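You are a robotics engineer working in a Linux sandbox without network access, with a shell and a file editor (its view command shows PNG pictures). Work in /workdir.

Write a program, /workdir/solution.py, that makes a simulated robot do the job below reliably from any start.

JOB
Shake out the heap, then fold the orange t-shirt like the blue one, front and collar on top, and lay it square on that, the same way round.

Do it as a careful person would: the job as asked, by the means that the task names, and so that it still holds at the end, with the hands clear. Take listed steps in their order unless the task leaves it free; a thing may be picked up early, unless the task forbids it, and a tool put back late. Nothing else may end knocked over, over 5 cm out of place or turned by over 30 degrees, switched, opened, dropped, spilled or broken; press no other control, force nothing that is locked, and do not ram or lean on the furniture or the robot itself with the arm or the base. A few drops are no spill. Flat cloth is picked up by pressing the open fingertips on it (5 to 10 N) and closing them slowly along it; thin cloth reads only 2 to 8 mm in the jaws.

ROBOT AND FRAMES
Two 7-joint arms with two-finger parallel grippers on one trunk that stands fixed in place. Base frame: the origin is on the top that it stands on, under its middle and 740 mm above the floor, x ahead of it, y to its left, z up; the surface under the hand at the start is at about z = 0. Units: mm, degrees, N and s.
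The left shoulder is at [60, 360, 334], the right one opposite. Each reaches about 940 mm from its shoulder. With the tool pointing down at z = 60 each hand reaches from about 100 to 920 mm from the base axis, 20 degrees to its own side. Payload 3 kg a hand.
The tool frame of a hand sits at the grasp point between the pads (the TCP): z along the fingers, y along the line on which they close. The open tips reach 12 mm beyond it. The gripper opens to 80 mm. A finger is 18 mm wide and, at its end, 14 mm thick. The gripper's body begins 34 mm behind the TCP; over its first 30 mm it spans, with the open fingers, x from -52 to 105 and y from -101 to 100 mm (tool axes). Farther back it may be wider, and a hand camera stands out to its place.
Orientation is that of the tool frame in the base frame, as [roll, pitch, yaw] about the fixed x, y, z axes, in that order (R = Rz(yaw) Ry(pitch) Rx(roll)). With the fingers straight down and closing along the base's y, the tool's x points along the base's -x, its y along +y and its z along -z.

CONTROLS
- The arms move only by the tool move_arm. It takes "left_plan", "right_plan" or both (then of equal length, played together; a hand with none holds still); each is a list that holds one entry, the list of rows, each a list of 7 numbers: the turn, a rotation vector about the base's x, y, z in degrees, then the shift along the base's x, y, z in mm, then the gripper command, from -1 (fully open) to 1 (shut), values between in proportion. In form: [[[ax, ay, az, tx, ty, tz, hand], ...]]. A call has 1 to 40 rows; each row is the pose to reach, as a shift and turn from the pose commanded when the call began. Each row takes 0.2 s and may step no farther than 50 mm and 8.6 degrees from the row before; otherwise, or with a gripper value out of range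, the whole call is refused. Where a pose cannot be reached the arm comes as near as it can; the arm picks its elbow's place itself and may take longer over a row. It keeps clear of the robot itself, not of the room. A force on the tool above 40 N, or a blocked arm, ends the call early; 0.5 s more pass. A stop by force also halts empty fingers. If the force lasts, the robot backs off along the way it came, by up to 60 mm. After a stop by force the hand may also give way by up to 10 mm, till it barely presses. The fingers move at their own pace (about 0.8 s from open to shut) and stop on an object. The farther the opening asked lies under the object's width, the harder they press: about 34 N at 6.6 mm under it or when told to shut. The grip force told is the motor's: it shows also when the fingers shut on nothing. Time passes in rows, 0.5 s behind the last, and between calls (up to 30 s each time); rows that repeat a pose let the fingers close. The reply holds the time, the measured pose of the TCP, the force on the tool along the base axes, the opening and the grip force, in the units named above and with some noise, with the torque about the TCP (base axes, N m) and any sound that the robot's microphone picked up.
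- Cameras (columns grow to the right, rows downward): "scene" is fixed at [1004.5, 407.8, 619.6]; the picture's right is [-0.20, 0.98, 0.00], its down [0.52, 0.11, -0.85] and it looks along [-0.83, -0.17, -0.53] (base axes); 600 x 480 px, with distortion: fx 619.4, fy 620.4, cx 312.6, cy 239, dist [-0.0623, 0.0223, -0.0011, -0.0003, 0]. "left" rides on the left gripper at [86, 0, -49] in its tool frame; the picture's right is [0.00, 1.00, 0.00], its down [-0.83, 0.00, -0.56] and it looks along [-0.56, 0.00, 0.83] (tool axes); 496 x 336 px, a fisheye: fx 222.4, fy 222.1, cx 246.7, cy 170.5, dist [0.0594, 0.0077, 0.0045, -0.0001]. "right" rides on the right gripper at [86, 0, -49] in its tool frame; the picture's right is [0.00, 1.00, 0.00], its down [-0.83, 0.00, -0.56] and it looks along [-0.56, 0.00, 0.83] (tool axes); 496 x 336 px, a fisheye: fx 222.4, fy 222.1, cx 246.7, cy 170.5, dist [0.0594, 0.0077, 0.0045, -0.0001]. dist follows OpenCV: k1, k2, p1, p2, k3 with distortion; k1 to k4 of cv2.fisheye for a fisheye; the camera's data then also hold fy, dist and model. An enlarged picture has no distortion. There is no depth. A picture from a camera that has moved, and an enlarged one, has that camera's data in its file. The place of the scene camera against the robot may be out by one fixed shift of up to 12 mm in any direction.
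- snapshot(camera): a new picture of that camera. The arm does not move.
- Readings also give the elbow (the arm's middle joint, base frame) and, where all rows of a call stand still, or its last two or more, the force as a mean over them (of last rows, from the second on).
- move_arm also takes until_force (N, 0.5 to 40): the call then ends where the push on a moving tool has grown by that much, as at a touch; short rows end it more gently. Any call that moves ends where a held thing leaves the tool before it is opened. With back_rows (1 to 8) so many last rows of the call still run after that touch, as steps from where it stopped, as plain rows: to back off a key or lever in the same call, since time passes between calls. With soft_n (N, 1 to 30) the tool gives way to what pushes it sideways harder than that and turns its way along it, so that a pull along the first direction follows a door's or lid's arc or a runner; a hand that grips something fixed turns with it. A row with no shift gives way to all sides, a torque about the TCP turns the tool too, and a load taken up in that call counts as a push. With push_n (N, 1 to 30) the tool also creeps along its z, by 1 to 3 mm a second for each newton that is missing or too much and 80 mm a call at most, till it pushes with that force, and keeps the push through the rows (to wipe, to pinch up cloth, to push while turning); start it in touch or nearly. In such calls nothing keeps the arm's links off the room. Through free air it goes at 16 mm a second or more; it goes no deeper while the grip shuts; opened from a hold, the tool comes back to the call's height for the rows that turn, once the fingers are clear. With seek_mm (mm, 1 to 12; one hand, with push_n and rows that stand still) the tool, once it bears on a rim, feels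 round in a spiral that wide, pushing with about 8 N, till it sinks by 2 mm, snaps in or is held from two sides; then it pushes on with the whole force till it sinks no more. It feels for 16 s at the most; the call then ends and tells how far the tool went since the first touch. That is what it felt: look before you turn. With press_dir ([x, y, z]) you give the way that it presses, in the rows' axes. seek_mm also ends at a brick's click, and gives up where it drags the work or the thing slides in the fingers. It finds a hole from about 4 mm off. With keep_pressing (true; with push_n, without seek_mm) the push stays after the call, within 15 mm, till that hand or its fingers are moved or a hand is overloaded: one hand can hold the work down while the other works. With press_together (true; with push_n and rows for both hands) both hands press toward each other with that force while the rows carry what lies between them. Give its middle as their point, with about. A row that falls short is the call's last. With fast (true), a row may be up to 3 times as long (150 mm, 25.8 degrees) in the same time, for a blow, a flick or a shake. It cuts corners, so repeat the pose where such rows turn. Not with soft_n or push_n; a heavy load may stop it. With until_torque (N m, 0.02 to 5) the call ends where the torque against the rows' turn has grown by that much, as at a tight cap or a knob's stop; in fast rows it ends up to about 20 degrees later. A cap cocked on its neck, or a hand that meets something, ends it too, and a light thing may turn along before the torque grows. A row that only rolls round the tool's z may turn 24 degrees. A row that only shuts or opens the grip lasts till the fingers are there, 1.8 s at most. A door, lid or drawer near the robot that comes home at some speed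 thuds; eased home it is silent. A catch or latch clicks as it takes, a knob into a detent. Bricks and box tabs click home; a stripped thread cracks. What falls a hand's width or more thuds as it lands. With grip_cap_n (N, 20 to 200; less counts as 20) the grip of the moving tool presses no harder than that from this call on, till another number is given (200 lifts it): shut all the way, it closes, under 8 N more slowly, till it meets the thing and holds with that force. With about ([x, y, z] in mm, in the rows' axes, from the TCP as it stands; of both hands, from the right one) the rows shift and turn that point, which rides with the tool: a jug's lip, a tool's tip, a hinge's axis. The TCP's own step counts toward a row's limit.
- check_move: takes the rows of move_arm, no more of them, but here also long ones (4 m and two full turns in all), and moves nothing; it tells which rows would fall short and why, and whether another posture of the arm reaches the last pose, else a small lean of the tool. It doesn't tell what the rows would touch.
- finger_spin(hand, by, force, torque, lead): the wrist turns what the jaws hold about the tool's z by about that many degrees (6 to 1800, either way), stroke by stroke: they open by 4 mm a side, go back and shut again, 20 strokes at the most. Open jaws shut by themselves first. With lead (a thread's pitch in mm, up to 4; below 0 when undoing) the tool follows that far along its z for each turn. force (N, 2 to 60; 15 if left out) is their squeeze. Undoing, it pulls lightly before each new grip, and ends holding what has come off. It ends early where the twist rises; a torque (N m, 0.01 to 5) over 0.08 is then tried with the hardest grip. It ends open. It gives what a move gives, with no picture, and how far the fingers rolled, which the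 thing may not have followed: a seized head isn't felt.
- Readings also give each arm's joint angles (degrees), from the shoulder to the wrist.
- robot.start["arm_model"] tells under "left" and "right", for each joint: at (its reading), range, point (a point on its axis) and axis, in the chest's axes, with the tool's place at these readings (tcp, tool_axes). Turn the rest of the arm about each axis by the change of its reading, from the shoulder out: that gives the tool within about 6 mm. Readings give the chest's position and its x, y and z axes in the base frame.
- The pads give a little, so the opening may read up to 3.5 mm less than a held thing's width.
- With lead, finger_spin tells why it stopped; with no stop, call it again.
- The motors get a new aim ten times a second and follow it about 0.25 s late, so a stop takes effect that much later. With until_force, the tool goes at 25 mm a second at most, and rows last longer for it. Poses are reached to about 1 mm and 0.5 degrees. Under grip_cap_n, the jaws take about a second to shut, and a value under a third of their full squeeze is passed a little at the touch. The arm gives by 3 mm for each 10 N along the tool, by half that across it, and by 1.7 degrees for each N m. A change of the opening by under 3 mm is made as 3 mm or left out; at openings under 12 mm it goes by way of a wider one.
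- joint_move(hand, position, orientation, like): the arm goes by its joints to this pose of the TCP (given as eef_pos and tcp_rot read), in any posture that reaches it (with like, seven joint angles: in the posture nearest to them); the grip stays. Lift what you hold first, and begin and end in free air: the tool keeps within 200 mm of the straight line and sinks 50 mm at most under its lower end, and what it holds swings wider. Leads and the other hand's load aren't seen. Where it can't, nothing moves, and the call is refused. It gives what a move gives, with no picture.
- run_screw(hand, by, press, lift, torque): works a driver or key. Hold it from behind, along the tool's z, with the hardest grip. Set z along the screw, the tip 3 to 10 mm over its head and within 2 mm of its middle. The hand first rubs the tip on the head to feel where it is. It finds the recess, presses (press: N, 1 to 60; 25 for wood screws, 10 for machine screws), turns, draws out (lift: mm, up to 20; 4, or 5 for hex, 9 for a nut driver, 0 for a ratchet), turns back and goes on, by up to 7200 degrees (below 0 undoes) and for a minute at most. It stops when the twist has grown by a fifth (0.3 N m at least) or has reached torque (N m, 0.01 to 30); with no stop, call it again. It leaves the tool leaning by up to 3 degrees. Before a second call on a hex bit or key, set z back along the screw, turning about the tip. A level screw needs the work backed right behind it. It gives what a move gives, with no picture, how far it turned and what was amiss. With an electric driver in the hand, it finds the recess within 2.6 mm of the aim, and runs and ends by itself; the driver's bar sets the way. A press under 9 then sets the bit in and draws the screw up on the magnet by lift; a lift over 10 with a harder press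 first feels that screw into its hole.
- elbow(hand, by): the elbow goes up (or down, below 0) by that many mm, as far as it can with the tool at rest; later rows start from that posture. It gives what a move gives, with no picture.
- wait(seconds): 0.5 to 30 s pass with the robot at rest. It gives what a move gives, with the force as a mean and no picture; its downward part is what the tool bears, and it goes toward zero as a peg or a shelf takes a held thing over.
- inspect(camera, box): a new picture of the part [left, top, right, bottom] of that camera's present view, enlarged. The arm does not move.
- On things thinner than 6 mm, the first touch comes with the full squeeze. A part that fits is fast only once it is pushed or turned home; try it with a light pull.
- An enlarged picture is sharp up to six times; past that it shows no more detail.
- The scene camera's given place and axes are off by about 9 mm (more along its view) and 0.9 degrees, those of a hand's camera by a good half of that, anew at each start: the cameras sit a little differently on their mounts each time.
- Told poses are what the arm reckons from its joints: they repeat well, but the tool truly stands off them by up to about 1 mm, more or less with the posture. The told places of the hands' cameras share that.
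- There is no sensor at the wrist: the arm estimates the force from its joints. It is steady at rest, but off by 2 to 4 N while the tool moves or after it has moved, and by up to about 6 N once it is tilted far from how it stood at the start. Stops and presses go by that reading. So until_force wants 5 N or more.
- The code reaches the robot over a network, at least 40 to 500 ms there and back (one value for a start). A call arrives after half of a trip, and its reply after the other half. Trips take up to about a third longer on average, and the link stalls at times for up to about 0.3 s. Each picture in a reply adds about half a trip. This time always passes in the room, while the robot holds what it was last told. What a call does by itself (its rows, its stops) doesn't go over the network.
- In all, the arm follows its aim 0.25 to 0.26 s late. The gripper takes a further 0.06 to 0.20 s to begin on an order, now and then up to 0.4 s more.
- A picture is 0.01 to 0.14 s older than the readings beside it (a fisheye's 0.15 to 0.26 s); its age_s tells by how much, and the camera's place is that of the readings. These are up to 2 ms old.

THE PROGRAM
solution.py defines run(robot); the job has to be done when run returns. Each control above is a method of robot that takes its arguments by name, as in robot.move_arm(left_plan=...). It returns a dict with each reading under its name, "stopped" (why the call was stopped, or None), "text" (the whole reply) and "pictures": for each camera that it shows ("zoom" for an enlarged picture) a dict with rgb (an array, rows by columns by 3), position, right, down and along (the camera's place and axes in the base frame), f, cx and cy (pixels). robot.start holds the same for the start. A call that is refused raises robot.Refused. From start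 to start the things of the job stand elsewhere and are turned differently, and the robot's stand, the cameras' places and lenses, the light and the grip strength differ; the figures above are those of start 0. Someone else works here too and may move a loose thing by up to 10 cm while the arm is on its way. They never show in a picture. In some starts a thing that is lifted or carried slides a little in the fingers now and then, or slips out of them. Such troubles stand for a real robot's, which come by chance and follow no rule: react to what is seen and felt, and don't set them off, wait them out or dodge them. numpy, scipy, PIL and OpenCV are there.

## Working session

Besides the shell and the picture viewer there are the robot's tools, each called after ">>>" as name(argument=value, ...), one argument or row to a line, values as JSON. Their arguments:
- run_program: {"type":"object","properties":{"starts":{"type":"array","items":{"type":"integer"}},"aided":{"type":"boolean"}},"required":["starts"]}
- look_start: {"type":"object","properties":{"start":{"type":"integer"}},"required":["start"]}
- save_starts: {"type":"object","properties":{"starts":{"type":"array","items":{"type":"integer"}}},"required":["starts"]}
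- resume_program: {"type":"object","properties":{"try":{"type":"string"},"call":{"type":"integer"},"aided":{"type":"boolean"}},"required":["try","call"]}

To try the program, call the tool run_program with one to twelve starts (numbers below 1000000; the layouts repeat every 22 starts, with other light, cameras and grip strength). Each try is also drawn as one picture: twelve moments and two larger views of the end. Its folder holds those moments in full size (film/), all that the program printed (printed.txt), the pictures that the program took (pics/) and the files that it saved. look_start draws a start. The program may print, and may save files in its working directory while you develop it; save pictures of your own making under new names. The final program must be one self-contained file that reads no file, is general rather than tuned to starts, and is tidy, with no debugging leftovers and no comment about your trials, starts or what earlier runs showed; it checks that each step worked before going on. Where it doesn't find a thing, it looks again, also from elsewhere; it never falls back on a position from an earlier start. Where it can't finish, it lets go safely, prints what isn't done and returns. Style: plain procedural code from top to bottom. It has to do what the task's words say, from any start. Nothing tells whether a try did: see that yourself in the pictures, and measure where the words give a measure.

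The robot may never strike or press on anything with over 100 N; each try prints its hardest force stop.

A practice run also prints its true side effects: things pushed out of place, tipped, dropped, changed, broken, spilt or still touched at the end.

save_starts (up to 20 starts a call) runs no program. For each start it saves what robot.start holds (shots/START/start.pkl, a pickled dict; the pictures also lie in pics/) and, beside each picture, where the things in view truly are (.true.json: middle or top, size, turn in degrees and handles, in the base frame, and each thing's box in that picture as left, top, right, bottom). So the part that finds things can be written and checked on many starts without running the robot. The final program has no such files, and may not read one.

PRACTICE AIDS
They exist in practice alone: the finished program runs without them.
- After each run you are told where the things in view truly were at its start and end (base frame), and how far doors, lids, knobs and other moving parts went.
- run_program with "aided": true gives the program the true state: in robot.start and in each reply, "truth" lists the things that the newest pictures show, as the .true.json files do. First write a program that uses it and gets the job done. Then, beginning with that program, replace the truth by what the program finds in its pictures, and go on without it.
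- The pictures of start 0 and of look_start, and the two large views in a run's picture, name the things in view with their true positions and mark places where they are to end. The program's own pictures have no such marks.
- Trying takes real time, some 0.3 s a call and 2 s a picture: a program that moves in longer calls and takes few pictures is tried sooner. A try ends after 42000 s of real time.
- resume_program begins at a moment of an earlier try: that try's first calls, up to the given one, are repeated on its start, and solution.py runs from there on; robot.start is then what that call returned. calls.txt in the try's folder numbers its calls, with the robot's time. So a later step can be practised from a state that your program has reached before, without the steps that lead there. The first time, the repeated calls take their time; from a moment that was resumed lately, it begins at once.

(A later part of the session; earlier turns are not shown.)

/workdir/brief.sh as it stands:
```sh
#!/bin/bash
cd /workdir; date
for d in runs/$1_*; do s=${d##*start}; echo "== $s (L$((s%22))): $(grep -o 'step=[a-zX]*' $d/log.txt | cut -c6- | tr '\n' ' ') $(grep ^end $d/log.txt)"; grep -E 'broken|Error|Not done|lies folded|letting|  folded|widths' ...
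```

>>> run_program(
  starts=[1103,1107,1109,1112,1100,1105,1114,1119,1101,1104,1110,1111],
  aided=true,
)

```text
start 1103: the program ran to its end; ended at 443 s after 206 calls; force stops 0; side effects: toddler tee is still touched; picture: runs/039_start1103/film.png
truly, at the start (base frame, mm): orange t-shirt middle [188.0, 156.0, 33.0], its own corners (two of the hem, then the upper outer ends) [[152.0, 58.0, 3.0], [213.0, 123.0, 1.0], [288.0, 161.0, 4.0], [93.0, 189.0, 1.0]], the middle of its top edge [216.0, 253.0, 11.0], 23% lying open; folded blue t-shirt middle [394.0, 12.0, 30.0], turned 151.0 degrees; folded yellow t-shirt middle [398.0, 2.0, 10.0], turned 148.0 degrees
truly, at the end (base frame, mm): orange t-shirt middle [161.0, 33.0, 67.0], its own corners (two of the hem, then the upper outer ends) [[88.0, 23.0, 111.0], [157.0, 28.0, 94.0], [293.0, -49.0, 2.0], [229.0, 158.0, 18.0]], the middle of its top edge [146.0, 83.0, 2.0], 27% lying open; folded blue t-shirt middle [394.0, 12.0, 30.0], turned 151.0 degrees; folded yellow t-shirt middle [398.0, 2.0, 10.0], turned 148.0 degrees

start 1107: the program ran to its end; ended at 423 s after 181 calls; force stops 0; side effects: toddler tee is still touched; picture: runs/039_start1107/film.png
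truly, at the start (base frame, mm): orange t-shirt middle [332.0, 256.0, 33.0], its own corners (two of the hem, then the upper outer ends) [[314.0, 154.0, 3.0], [362.0, 228.0, 1.0], [429.0, 280.0, 4.0], [232.0, 271.0, 1.0]], the middle of its top edge [341.0, 357.0, 11.0], 23% lying open; folded blue t-shirt middle [431.0, -2.0, 30.0], turned 134.0 degrees; folded yellow t-shirt middle [431.0, -10.0, 10.0], turned 131.0 degrees
truly, at the end (base frame, mm): orange t-shirt middle [159.0, -9.0, 27.0], its own corners (two of the hem, then the upper outer ends) [[113.0, -155.0, 101.0], [249.0, -56.0, 13.0], [106.0, 158.0, 23.0], [247.0, -132.0, 1.0]], the middle of its top edge [150.0, 71.0, 8.0], 28% lying open; folded blue t-shirt middle [432.0, -1.0, 30.0], turned 134.0 degrees; folded yellow t-shirt middle [431.0, -8.0, 10.0], turned 131.0 degrees

start 1109: the program ran to its end; ended at 437 s after 208 calls; force stops 0; side effects: toddler tee is still touched; picture: runs/039_start1109/film.png
truly, at the start (base frame, mm): orange t-shirt middle [316.0, 286.0, 33.0], its own corners (two of the hem, then the upper outer ends) [[266.0, 194.0, 3.0], [336.0, 249.0, 1.0], [415.0, 276.0, 4.0], [227.0, 332.0, 1.0]], the middle of its top edge [358.0, 378.0, 11.0], 23% lying open; folded blue t-shirt middle [419.0, 40.0, 30.0], turned 118.0 degrees; folded yellow t-shirt middle [419.0, 36.0, 10.0], turned 115.0 degrees
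truly, at the end (base frame, mm): orange t-shirt middle [148.0, -9.0, 63.0], its own corners (two of the hem, then the upper outer ends) [[198.0, -180.0, 6.0], [237.0, -65.0, 5.0], [131.0, 110.0, 76.0], [172.0, 60.0, 45.0]], the middle of its top edge [110.0, 91.0, 163.0], 25% lying open; folded blue t-shirt middle [419.0, 40.0, 30.0], turned 118.0 degrees; folded yellow t-shirt middle [419.0, 36.0, 10.0], turned 115.0 degrees

start 1112: the program ran to its end; ended at 430 s after 210 calls; force stops 0; side effects: toddler tee on the floor; picture: runs/039_start1112/film.png
truly, at the start (base frame, mm): orange t-shirt middle [284.0, 293.0, 33.0], its own corners (two of the hem, then the upper outer ends) [[216.0, 214.0, 3.0], [296.0, 253.0, 1.0], [380.0, 263.0, 4.0], [207.0, 356.0, 1.0]], the middle of its top edge [345.0, 374.0, 11.0], 23% lying open; folded blue t-shirt middle [415.0, 55.0, 30.0], turned 143.0 degrees; folded yellow t-shirt middle [418.0, 45.0, 10.0], turned 140.0 degrees
truly, at the end (base frame, mm): orange t-shirt middle [392.0, -360.0, -724.0], its own corners (two of the hem, then the upper outer ends) [[269.0, -375.0, -702.0], [337.0, -314.0, -708.0], [486.0, -490.0, -739.0], [407.0, -220.0, -737.0]], the middle of its top edge [506.0, -327.0, -738.0], 37% lying open; folded blue t-shirt middle [415.0, 55.0, 30.0], turned 143.0 degrees

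start 1100: the program ran to its end; ended at 361 s after 167 calls; force stops 0; side effects: none; picture: runs/039_start1100/film.png
truly, at the start (base frame, mm): orange t-shirt middle [400.0, 246.0, 33.0], its own corners (two of the hem, then the upper outer ends) [[334.0, 166.0, 3.0], [413.0, 207.0, 1.0], [496.0, 218.0, 4.0], [322.0, 308.0, 1.0]], the middle of its top edge [459.0, 328.0, 11.0], 23% lying open; folded blue t-shirt middle [537.0, -4.0, 30.0], turned 136.0 degrees; folded yellow t-shirt middle [536.0, -12.0, 10.0], turned 133.0 degrees
truly, at the end (base frame, mm): orange t-shirt middle [559.0, 15.0, 56.0], its own corners (two of the hem, then the upper outer ends) [[546.0, -119.0, 23.0], [517.0, 6.0, 59.0], [462.0, 1.0, 57.0], [550.0, 6.0, 52.0]], the middle of its top edge [607.0, 9.0, 62.0], 29% lying open; folded blue t-shirt middle [542.0, 0.0, 30.0], turned 134.0 degrees

start 1105: the program ran to its end; ended at 469 s after 230 calls; force stops 0; side effects: toddler tee is still touched; picture: runs/039_start1105/film.png
truly, at the start (base frame, mm): orange t-shirt middle [339.0, 199.0, 33.0], its own corners (two of the hem, then the upper outer ends) [[306.0, 101.0, 3.0], [365.0, 168.0, 1.0], [438.0, 208.0, 4.0], [243.0, 228.0, 1.0]], the middle of its top edge [363.0, 297.0, 11.0], 23% lying open; folded blue t-shirt middle [514.0, -11.0, 30.0], turned 128.0 degrees; folded yellow t-shirt middle [514.0, -18.0, 10.0], turned 126.0 degrees
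truly, at the end (base frame, mm): orange t-shirt middle [247.0, 15.0, 18.0], its own corners (two of the hem, then the upper outer ends) [[361.0, 154.0, 5.0], [388.0, -121.0, 1.0], [167.0, -133.0, 6.0], [170.0, 167.0, 84.0]], the middle of its top edge [298.0, 21.0, 26.0], 53% lying open; folded blue t-shirt middle [514.0, -11.0, 30.0], turned 128.0 degrees; folded yellow t-shirt middle [514.0, -18.0, 10.0], turned 126.0 degrees

start 1114: the program ran to its end; ended at 457 s after 210 calls; force stops 0; side effects: toddler tee is still touched; picture: runs/039_start1114/film.png
truly, at the start (base frame, mm): orange t-shirt middle [321.0, 176.0, 33.0], its own corners (two of the hem, then the upper outer ends) [[246.0, 104.0, 3.0], [329.0, 135.0, 1.0], [413.0, 136.0, 4.0], [250.0, 247.0, 1.0]], the middle of its top edge [389.0, 250.0, 11.0], 23% lying open; folded blue t-shirt middle [488.0, -26.0, 30.0], turned 135.0 degrees; folded yellow t-shirt middle [488.0, -34.0, 10.0], turned 133.0 degrees
truly, at the end (base frame, mm): orange t-shirt middle [220.0, 22.0, 15.0], its own corners (two of the hem, then the upper outer ends) [[337.0, -124.0, 12.0], [330.0, 89.0, 2.0], [271.0, 121.0, 26.0], [145.0, -143.0, 13.0]], the middle of its top edge [151.0, 55.0, 66.0], 58% lying open; folded blue t-shirt middle [488.0, -26.0, 30.0], turned 135.0 degrees; folded yellow t-shirt middle [488.0, -34.0, 10.0], turned 133.0 degrees

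start 1119: the program ran to its end; ended at 488 s after 248 calls; force stops 0; side effects: toddler tee is still touched; picture: runs/039_start1119/film.png
truly, at the start (base frame, mm): orange t-shirt middle [345.0, 123.0, 33.0], its own corners (two of the hem, then the upper outer ends) [[270.0, 50.0, 3.0], [353.0, 82.0, 1.0], [437.0, 84.0, 4.0], [273.0, 193.0, 1.0]], the middle of its top edge [412.0, 198.0, 11.0], 23% lying open; folded blue t-shirt middle [527.0, -7.0, 30.0], turned 139.0 degrees; folded yellow t-shirt middle [527.0, -16.0, 10.0], turned 136.0 degrees
truly, at the end (base frame, mm): orange t-shirt middle [222.0, 18.0, 21.0], its own corners (two of the hem, then the upper outer ends) [[187.0, -179.0, 2.0], [214.0, -118.0, 1.0], [334.0, 136.0, 4.0], [322.0, 103.0, 1.0]], the middle of its top edge [193.0, 164.0, 85.0], 37% lying open; folded blue t-shirt middle [527.0, -7.0, 30.0], turned 139.0 degrees; folded yellow t-shirt middle [527.0, -16.0, 10.0], turned 136.0 degrees

start 1101: the program ran to its end; ended at 424 s after 190 calls; force stops 0; side effects: toddler tee is still touched; picture: runs/039_start1101/film.png
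truly, at the start (base frame, mm): orange t-shirt middle [390.0, -398.0, 33.0], its own corners (two of the hem, then the upper outer ends) [[303.0, -340.0, 3.0], [352.0, -414.0, 1.0], [372.0, -496.0, 4.0], [444.0, -313.0, 1.0]], the middle of its top edge [478.0, -447.0, 11.0], 23% lying open; folded blue t-shirt middle [181.0, -566.0, 30.0], turned 58.0 degrees; folded yellow t-shirt middle [171.0, -570.0, 10.0], turned 56.0 degrees
truly, at the end (base frame, mm): orange t-shirt middle [262.0, -20.0, 22.0], its own corners (two of the hem, then the upper outer ends) [[340.0, 5.0, 20.0], [320.0, -153.0, 77.0], [329.0, -2.0, 1.0], [249.0, -12.0, 21.0]], the middle of its top edge [233.0, 65.0, 2.0], 31% lying open; folded blue t-shirt middle [181.0, -566.0, 30.0], turned 58.0 degrees; folded yellow t-shirt middle [171.0, -570.0, 10.0], turned 56.0 degrees

start 1104: the program ran to its end; ended at 444 s after 206 calls; force stops 0; side effects: toddler tee is still touched; picture: runs/039_start1104/film.png
truly, at the start (base frame, mm): orange t-shirt middle [446.0, 289.0, 33.0], its own corners (two of the hem, then the upper outer ends) [[402.0, 195.0, 3.0], [469.0, 254.0, 1.0], [546.0, 286.0, 4.0], [354.0, 329.0, 1.0]], the middle of its top edge [483.0, 383.0, 11.0], 23% lying open; folded blue t-shirt middle [629.0, 104.0, 30.0], turned 130.0 degrees; folded yellow t-shirt middle [628.0, 97.0, 10.0], turned 128.0 degrees
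truly, at the end (base frame, mm): orange t-shirt middle [362.0, 45.0, 16.0], its own corners (two of the hem, then the upper outer ends) [[284.0, 119.0, 99.0], [198.0, -57.0, 2.0], [433.0, -106.0, 1.0], [460.0, 118.0, 14.0]], the middle of its top edge [509.0, 85.0, 3.0], 63% lying open; folded blue t-shirt middle [629.0, 104.0, 30.0], turned 130.0 degrees; folded yellow t-shirt middle [628.0, 97.0, 10.0], turned 128.0 degrees

start 1110: the program ran to its end; ended at 426 s after 217 calls; force stops 0; side effects: toddler tee is still touched; picture: runs/039_start1110/film.png
truly, at the start (base frame, mm): orange t-shirt middle [363.0, 434.0, 33.0], its own corners (two of the hem, then the upper outer ends) [[416.0, 344.0, 3.0], [404.0, 433.0, 1.0], [422.0, 515.0, 4.0], [277.0, 381.0, 1.0]], the middle of its top edge [305.0, 517.0, 11.0], 23% lying open; folded blue t-shirt middle [584.0, 299.0, 30.0], turned 175.0 degrees
truly, at the end (base frame, mm): orange t-shirt middle [375.0, -15.0, 20.0], its own corners (two of the hem, then the upper outer ends) [[537.0, 134.0, 2.0], [513.0, -127.0, 6.0], [257.0, -148.0, 6.0], [329.0, 64.0, 61.0]], the middle of its top edge [352.0, -86.0, 33.0], 53% lying open; folded blue t-shirt middle [584.0, 299.0, 30.0], turned 175.0 degrees; folded yellow t-shirt middle [589.0, 294.0, 10.0], turned 172.0 degrees

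start 1111: the program ran to its end; ended at 473 s after 220 calls; force stops 0; side effects: toddler tee is still touched; picture: runs/039_start1111/film.png
truly, at the start (base frame, mm): orange t-shirt middle [415.0, 277.0, 33.0], its own corners (two of the hem, then the upper outer ends) [[357.0, 190.0, 3.0], [431.0, 239.0, 1.0], [513.0, 259.0, 4.0], [330.0, 330.0, 1.0]], the middle of its top edge [465.0, 364.0, 11.0], 23% lying open; folded blue t-shirt middle [605.0, 92.0, 30.0], turned 141.0 degrees; folded yellow t-shirt middle [607.0, 83.0, 10.0], turned 139.0 degrees
truly, at the end (base frame, mm): orange t-shirt middle [341.0, -2.0, 19.0], its own corners (two of the hem, then the upper outer ends) [[496.0, -129.0, 2.0], [475.0, 127.0, 2.0], [211.0, 137.0, 13.0], [259.0, -142.0, 84.0]], the middle of its top edge [268.0, -3.0, 2.0], 56% lying open; folded blue t-shirt middle [605.0, 92.0, 30.0], turned 141.0 degrees; folded yellow t-shirt middle [607.0, 83.0, 10.0], turned 139.0 degrees
```

```bash
cd /workdir && ./brief.sh 039 6; cat all.py fold.py
```

```text
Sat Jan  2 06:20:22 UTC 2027
== 1100 (L0): start line tips way way line tips tips hem sleeve corner corner folded  end t=359 c=167 real=2181
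   widths [[142, 162, 143, 126, 132, 138, 143, 151, 155, 153, 93], [160, 193, 190, 162, 146, 145, 142, 139, 135, 135, 134]] [[[-373, -135, 6], [-335, 
   widths [[96, 97, 83, 91, 97, 100, 106, 111, 117, 120, 93], [98, 100, 104, 101, 98, 100, 104, 103, 108, 110, 111]] [[[-375, -94, 23], [-343, 87, 9],
   widths [[99, 97, 85, 86, 89, 87, 85, 86, 84, 80, 78], [98, 100, 107, 104, 103, 100, 92, 81, 68, 62, 51]] [[[-365, -15, 30], [-343, 17, 6], [-93, 9,
   widths [[89, 97, 83, 86, 92, 90, 85, 86, 84, 77, 76], [98, 105, 102, 89, 85, 90, 82, 81, 75, 72, 66]] [[[-345, 0, 14], [-342, 13, 6], [-103, 13, 53
   folded None size 192 206
== 1101 (L1): start line tips way way line tips tips tips tips tips line tips tips way way line  end t=424 c=190 real=2939
== 1103 (L3): start line tips way tips way tips way line tips way line line lineX line tips way line tips  end t=443 c=205 real=3514
      2 step broken off: the shirt is out of reach
== 1104 (L4): start line tips tips tips tips tips way way line tips tips way way line tips tips way way tips way way  end t=444 c=206 real=3737
== 1105 (L5): start line tips way way line tips way tips tips tips way way line tips tips way way line tips way tips way way line  end t=469 c=230 real=3570
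== 1107 (L7): start line tips tips hem sleeve corner sleeve line tips tips way way line  end t=423 c=181 real=2645
   widths [[134, 154, 134, 133, 138, 142, 147, 154, 159, 166, 114], [165, 219, 211, 197, 152, 144, 140, 135, 131, 123, 121]] [[[-387, -110, 11], [-340
   widths [[117, 104, 112, 115, 125, 137, 145, 152, 156, 161, 81], [104, 105, 100, 98, 96, 96, 99, 102, 105, 108, 114]] [[[-375, -98, 13], [-335, 150,
   widths [[119, 109, 111, 93, 87, 84, 81, 78, 75, 77, 74], [104, 105, 102, 101, 98, 99, 94, 95, 95, 93, 88]] [[[-372, -50, 4], [-333, 8, 27], [-114, 
   widths [[0, 139, 121, 114, 107, 102, 96, 90, 76, 65, 0], [0, 1, 14, 27, 45, 61, 71, 80, 98, 53, 0]] [[[-322, -65, 4], [-295, 2, 24], [-105, 104, 20
== 1109 (L9): start line tips tips tips hem sleeveX sleeveX sleeveX sleeveX sleeveX sleeveX line tips tips tips way line tips tips way tips way way line  end t=437 c=208 real=3251
   widths [[153, 166, 142, 137, 138, 141, 142, 145, 144, 138, 0], [151, 165, 170, 152, 144, 142, 141, 141, 143, 120, 0]] [[[-304, -139, 21], [-329, 13
step broken off: the shirt's side is out of reach
   widths [[153, 166, 142, 137, 138, 141, 142, 143, 144, 138, 0], [151, 165, 170, 152, 143, 142, 144, 144, 143, 115, 0]] [[[-304, -139, 21], [-329, 13
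step broken off: the shirt's side is out of reach
   widths [[153, 166, 142, 137, 138, 141, 142, 143, 144, 138, 0], [151, 165, 170, 152, 144, 142, 141, 144, 143, 120, 0]] [[[-304, -139, 21], [-329, 13
step broken off: the shirt's side is out of reach
== 1110 (L10): start line tips way way tips tips way tips way tips way way tips way way tips tips way way tips way tips tips way way line tips  end t=426 c=217 real=3491
== 1111 (L11): start line tips tips tips way way tips way way tips way tips way line tips way line tips way tips way way line  end t=473 c=220 real=3474
== 1112 (L12): start line line tips tips way line tips tips way line tips way tips way wayX wayX wayX  end t=428 c=210 real=3022
step broken off: no room for the move
step broken off: the right hand holds no cloth
== 1114 (L14): start line line lineX line tips way tips way way line tips way tips tips hem sleeveX line tips way way  end t=457 c=209 real=3252
      2 step broken off: the shirt is out of reach
   widths [[149, 168, 163, 140, 136, 138, 140, 140, 141, 141, 143], [175, 186, 192, 155, 143, 141, 141, 142, 140, 141, 144]] [[[-370, -136, 8], [-367,
step broken off: the shirt's side is out of reach
   widths [[79, 75, 65, 64, 74, 78, 88, 94, 101, 106, 108], [178, 186, 189, 157, 143, 143, 141, 142, 140, 138, 139]] [[[-371, -131, 8], [-353, 75, 7],
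== 1119 (L19): start line tips tips hem sleeveX sleeveX sleeveX sleeveX sleeveX sleeveX line tips way tips way way tips tips way way line tips tips line tips tips way way line  end t=488 c=248 real=3434
   widths [[137, 155, 170, 152, 142, 139, 139, 139, 139, 141, 139], [159, 166, 166, 156, 144, 142, 142, 142, 142, 145, 147]] [[[-368, -149, 8], [-375,
step broken off: the shirt's side is out of reach
   widths [[100, 100, 82, 87, 67, 77, 92, 109, 126, 134, 81], [149, 161, 159, 151, 134, 137, 137, 140, 140, 142, 142]] [[[-371, -142, 11], [-329, 135,
step broken off: the shirt's side is out of reach
   widths [[102, 102, 85, 92, 69, 77, 94, 109, 129, 136, 86], [144, 159, 159, 151, 132, 134, 134, 137, 137, 140, 142]] [[[-371, -142, 11], [-329, 135,
step broken off: the shirt's side is out of reach
# all.py <try> <starts,> [size] [cols]: every look but the 'line' ones without a pinch
from lib0 import *
import sys,re
T=sys.argv[1]; S=int(sys.argv[3]) if len(sys.argv)>3 else 200; n=int(sys.argv[4]) if len(sys.argv)>4 else 1600//S; ims=[]
for s in sys.argv[2].split(','):
    d=f'runs/{T}_start{s}'; txt=open(d+'/log.txt').read()
    for m in re.finditer(r'^L(\d+) .*step=(\w+).*\n((?:(?:   |step).*\n)*)',txt,re.M):
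        if m[2] in('line','start') and 'pinch' not in m[3] and 'broken' not in m[3]: continue
        i=np.array(Image.open(f'{d}/v_{int(m[1]):02d}.png').convert('RGB'))[30:-30,30:-30]; i=cv2.resize(i,(S,S),interpolation=cv2.INTER_AREA)
        ims.append(cv2.putText(i,f'{s} {m[1]} {m[2]}'+(' !' if 'broken' in m[3] else ''),(2,12),0,.45,(255,255,0),1))
    ims+=[np.zeros((S,S,3),'u1')]*(-len(ims)%n)
grid(ims,n)
# fold.py <try> [starts] : per start: hem lay, after sleeves, hang, laid, done(z zoom)
from lib0 import *
import sys,glob,re,os
T=sys.argv[1]; S=sys.argv[2].split(',') if len(sys.argv)>2 and sys.argv[2] else None; N=int(sys.argv[3]) if len(sys.argv)>3 else 270
ims=[]
def tile(f,tag,crop=0):
    o=np.zeros((N,N,3),'u1')
    if f and os.path.exists(f):
        i=np.array(Image.open(f).convert('RGB'))
        if crop: i=i[crop:-crop,crop:-crop]
        k=N/max(i.shape[:2]); i=cv2.resize(i,None,fx=k,fy=k,interpolation=cv2.INTER_AREA if k<1 else cv2.INTER_CUBIC); o[:i.shape[0],:i.shape[1]]=i[:N,:N]
    ims.append(cv2.putText(o,tag,(3,14),0,.5,(255,255,0),1))
for d in sorted(glob.glob(f'runs/{T}_*')):
    s=d.split('start')[-1]
    if S and s not in S: continue
    L=[(int(a),b) for a,b in re.findall(r'^L(\d+) .*step=(\w+)',open(d+'/log.txt').read(),re.M)]
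    for j,(n,st) in enumerate(L):
        if st=='folded' and L[j-1][1]!='folded':
            h=max(m for m,t in L[:j] if t=='hem') if any(t=='hem' for m,t in L[:j]) else 1
            k=sum(1 for i in range(j) if L[i][1]=='folded' and L[i-1][1]!='folded')
            tile(f'{d}/v_{h:02d}.png',f'{s} L{h}',40); tile(f'{d}/v_{n-1:02d}.png',f'L{n-1}',40)
            for w in ('hang','laid'):
                x=sorted(glob.glob(f'{d}/x_*{w}.png')); tile(x[k] if len(x)>k else None,w)
            tile(f'{d}/z_{n:02d}.png',f'L{n}')
grid(ims,5)
```

```bash
cd /workdir && python3 all.py 039 1104,1111 200 8 && echo ok
```

```text
ok
```

View /tmp/m.png

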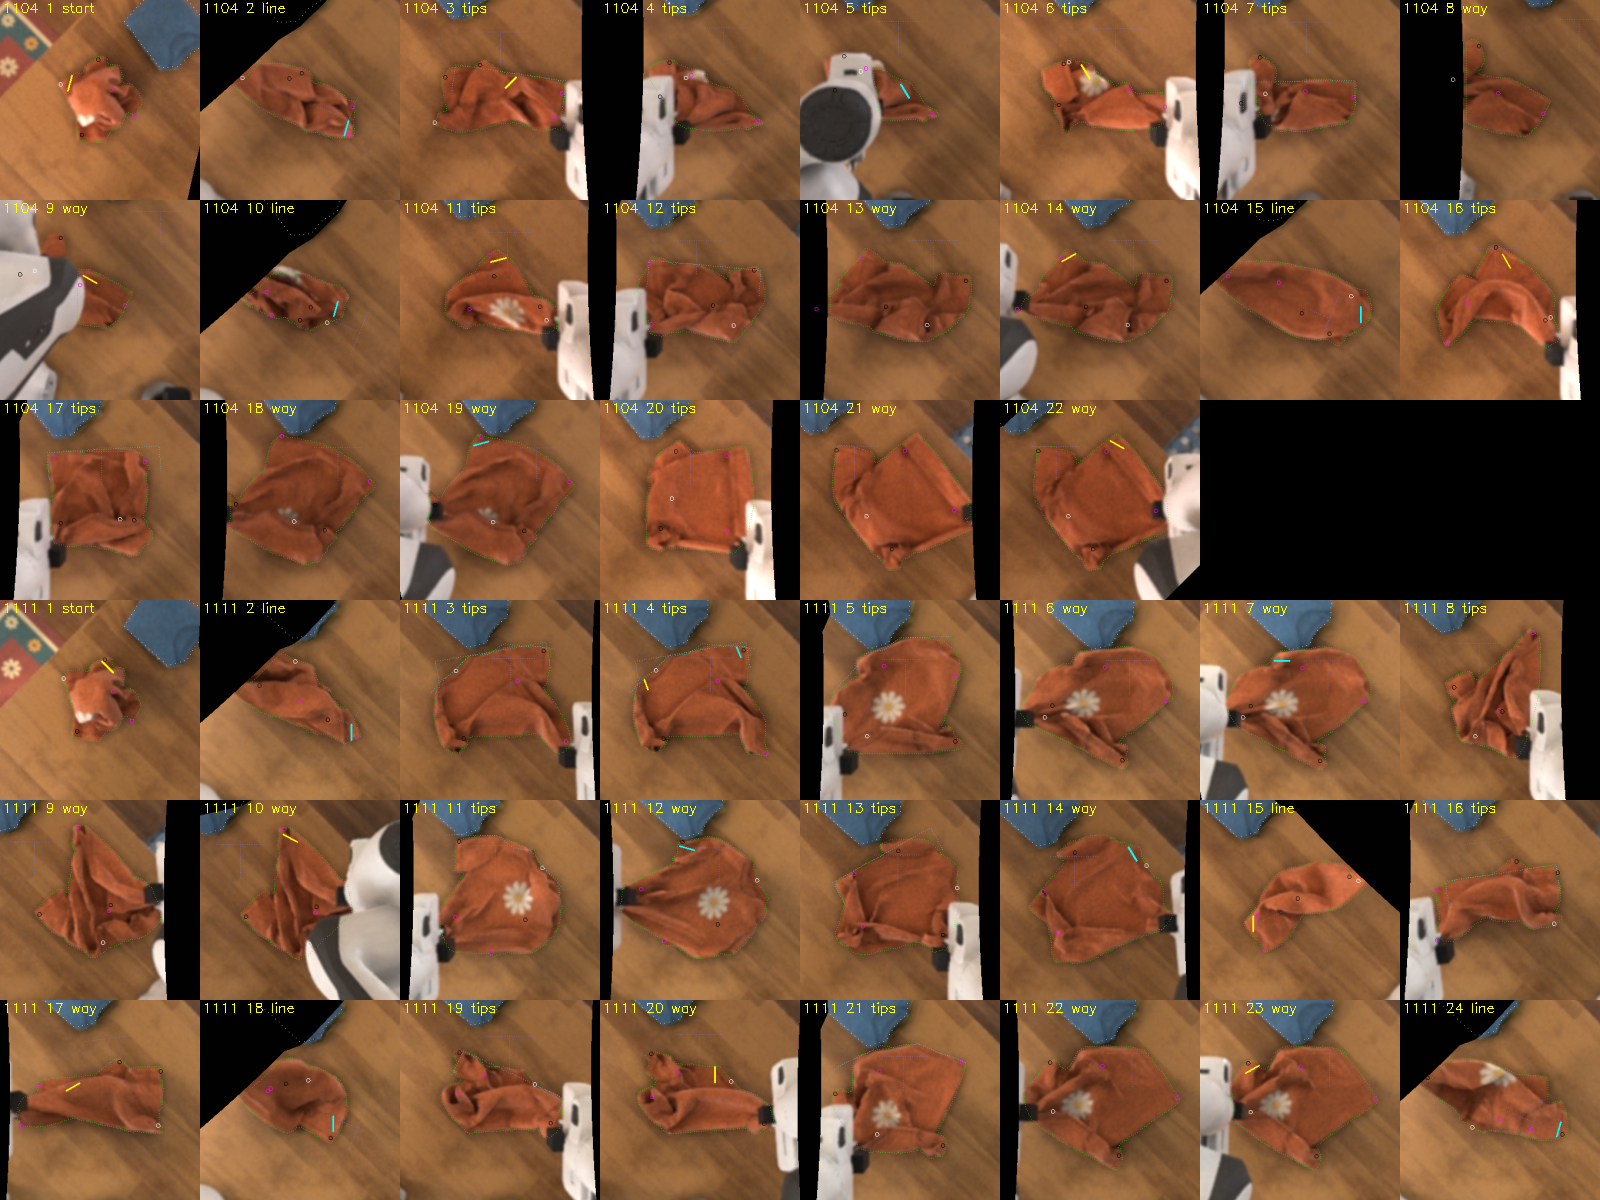

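```bash
cd /workdir && python3 all.py 039 1110,1105 200 8 && cp /tmp/m.png /tmp/m1.png && python3 all.py 039 1100,1107,1119,1109 178 9 && echo ok
```

```text
ok
```

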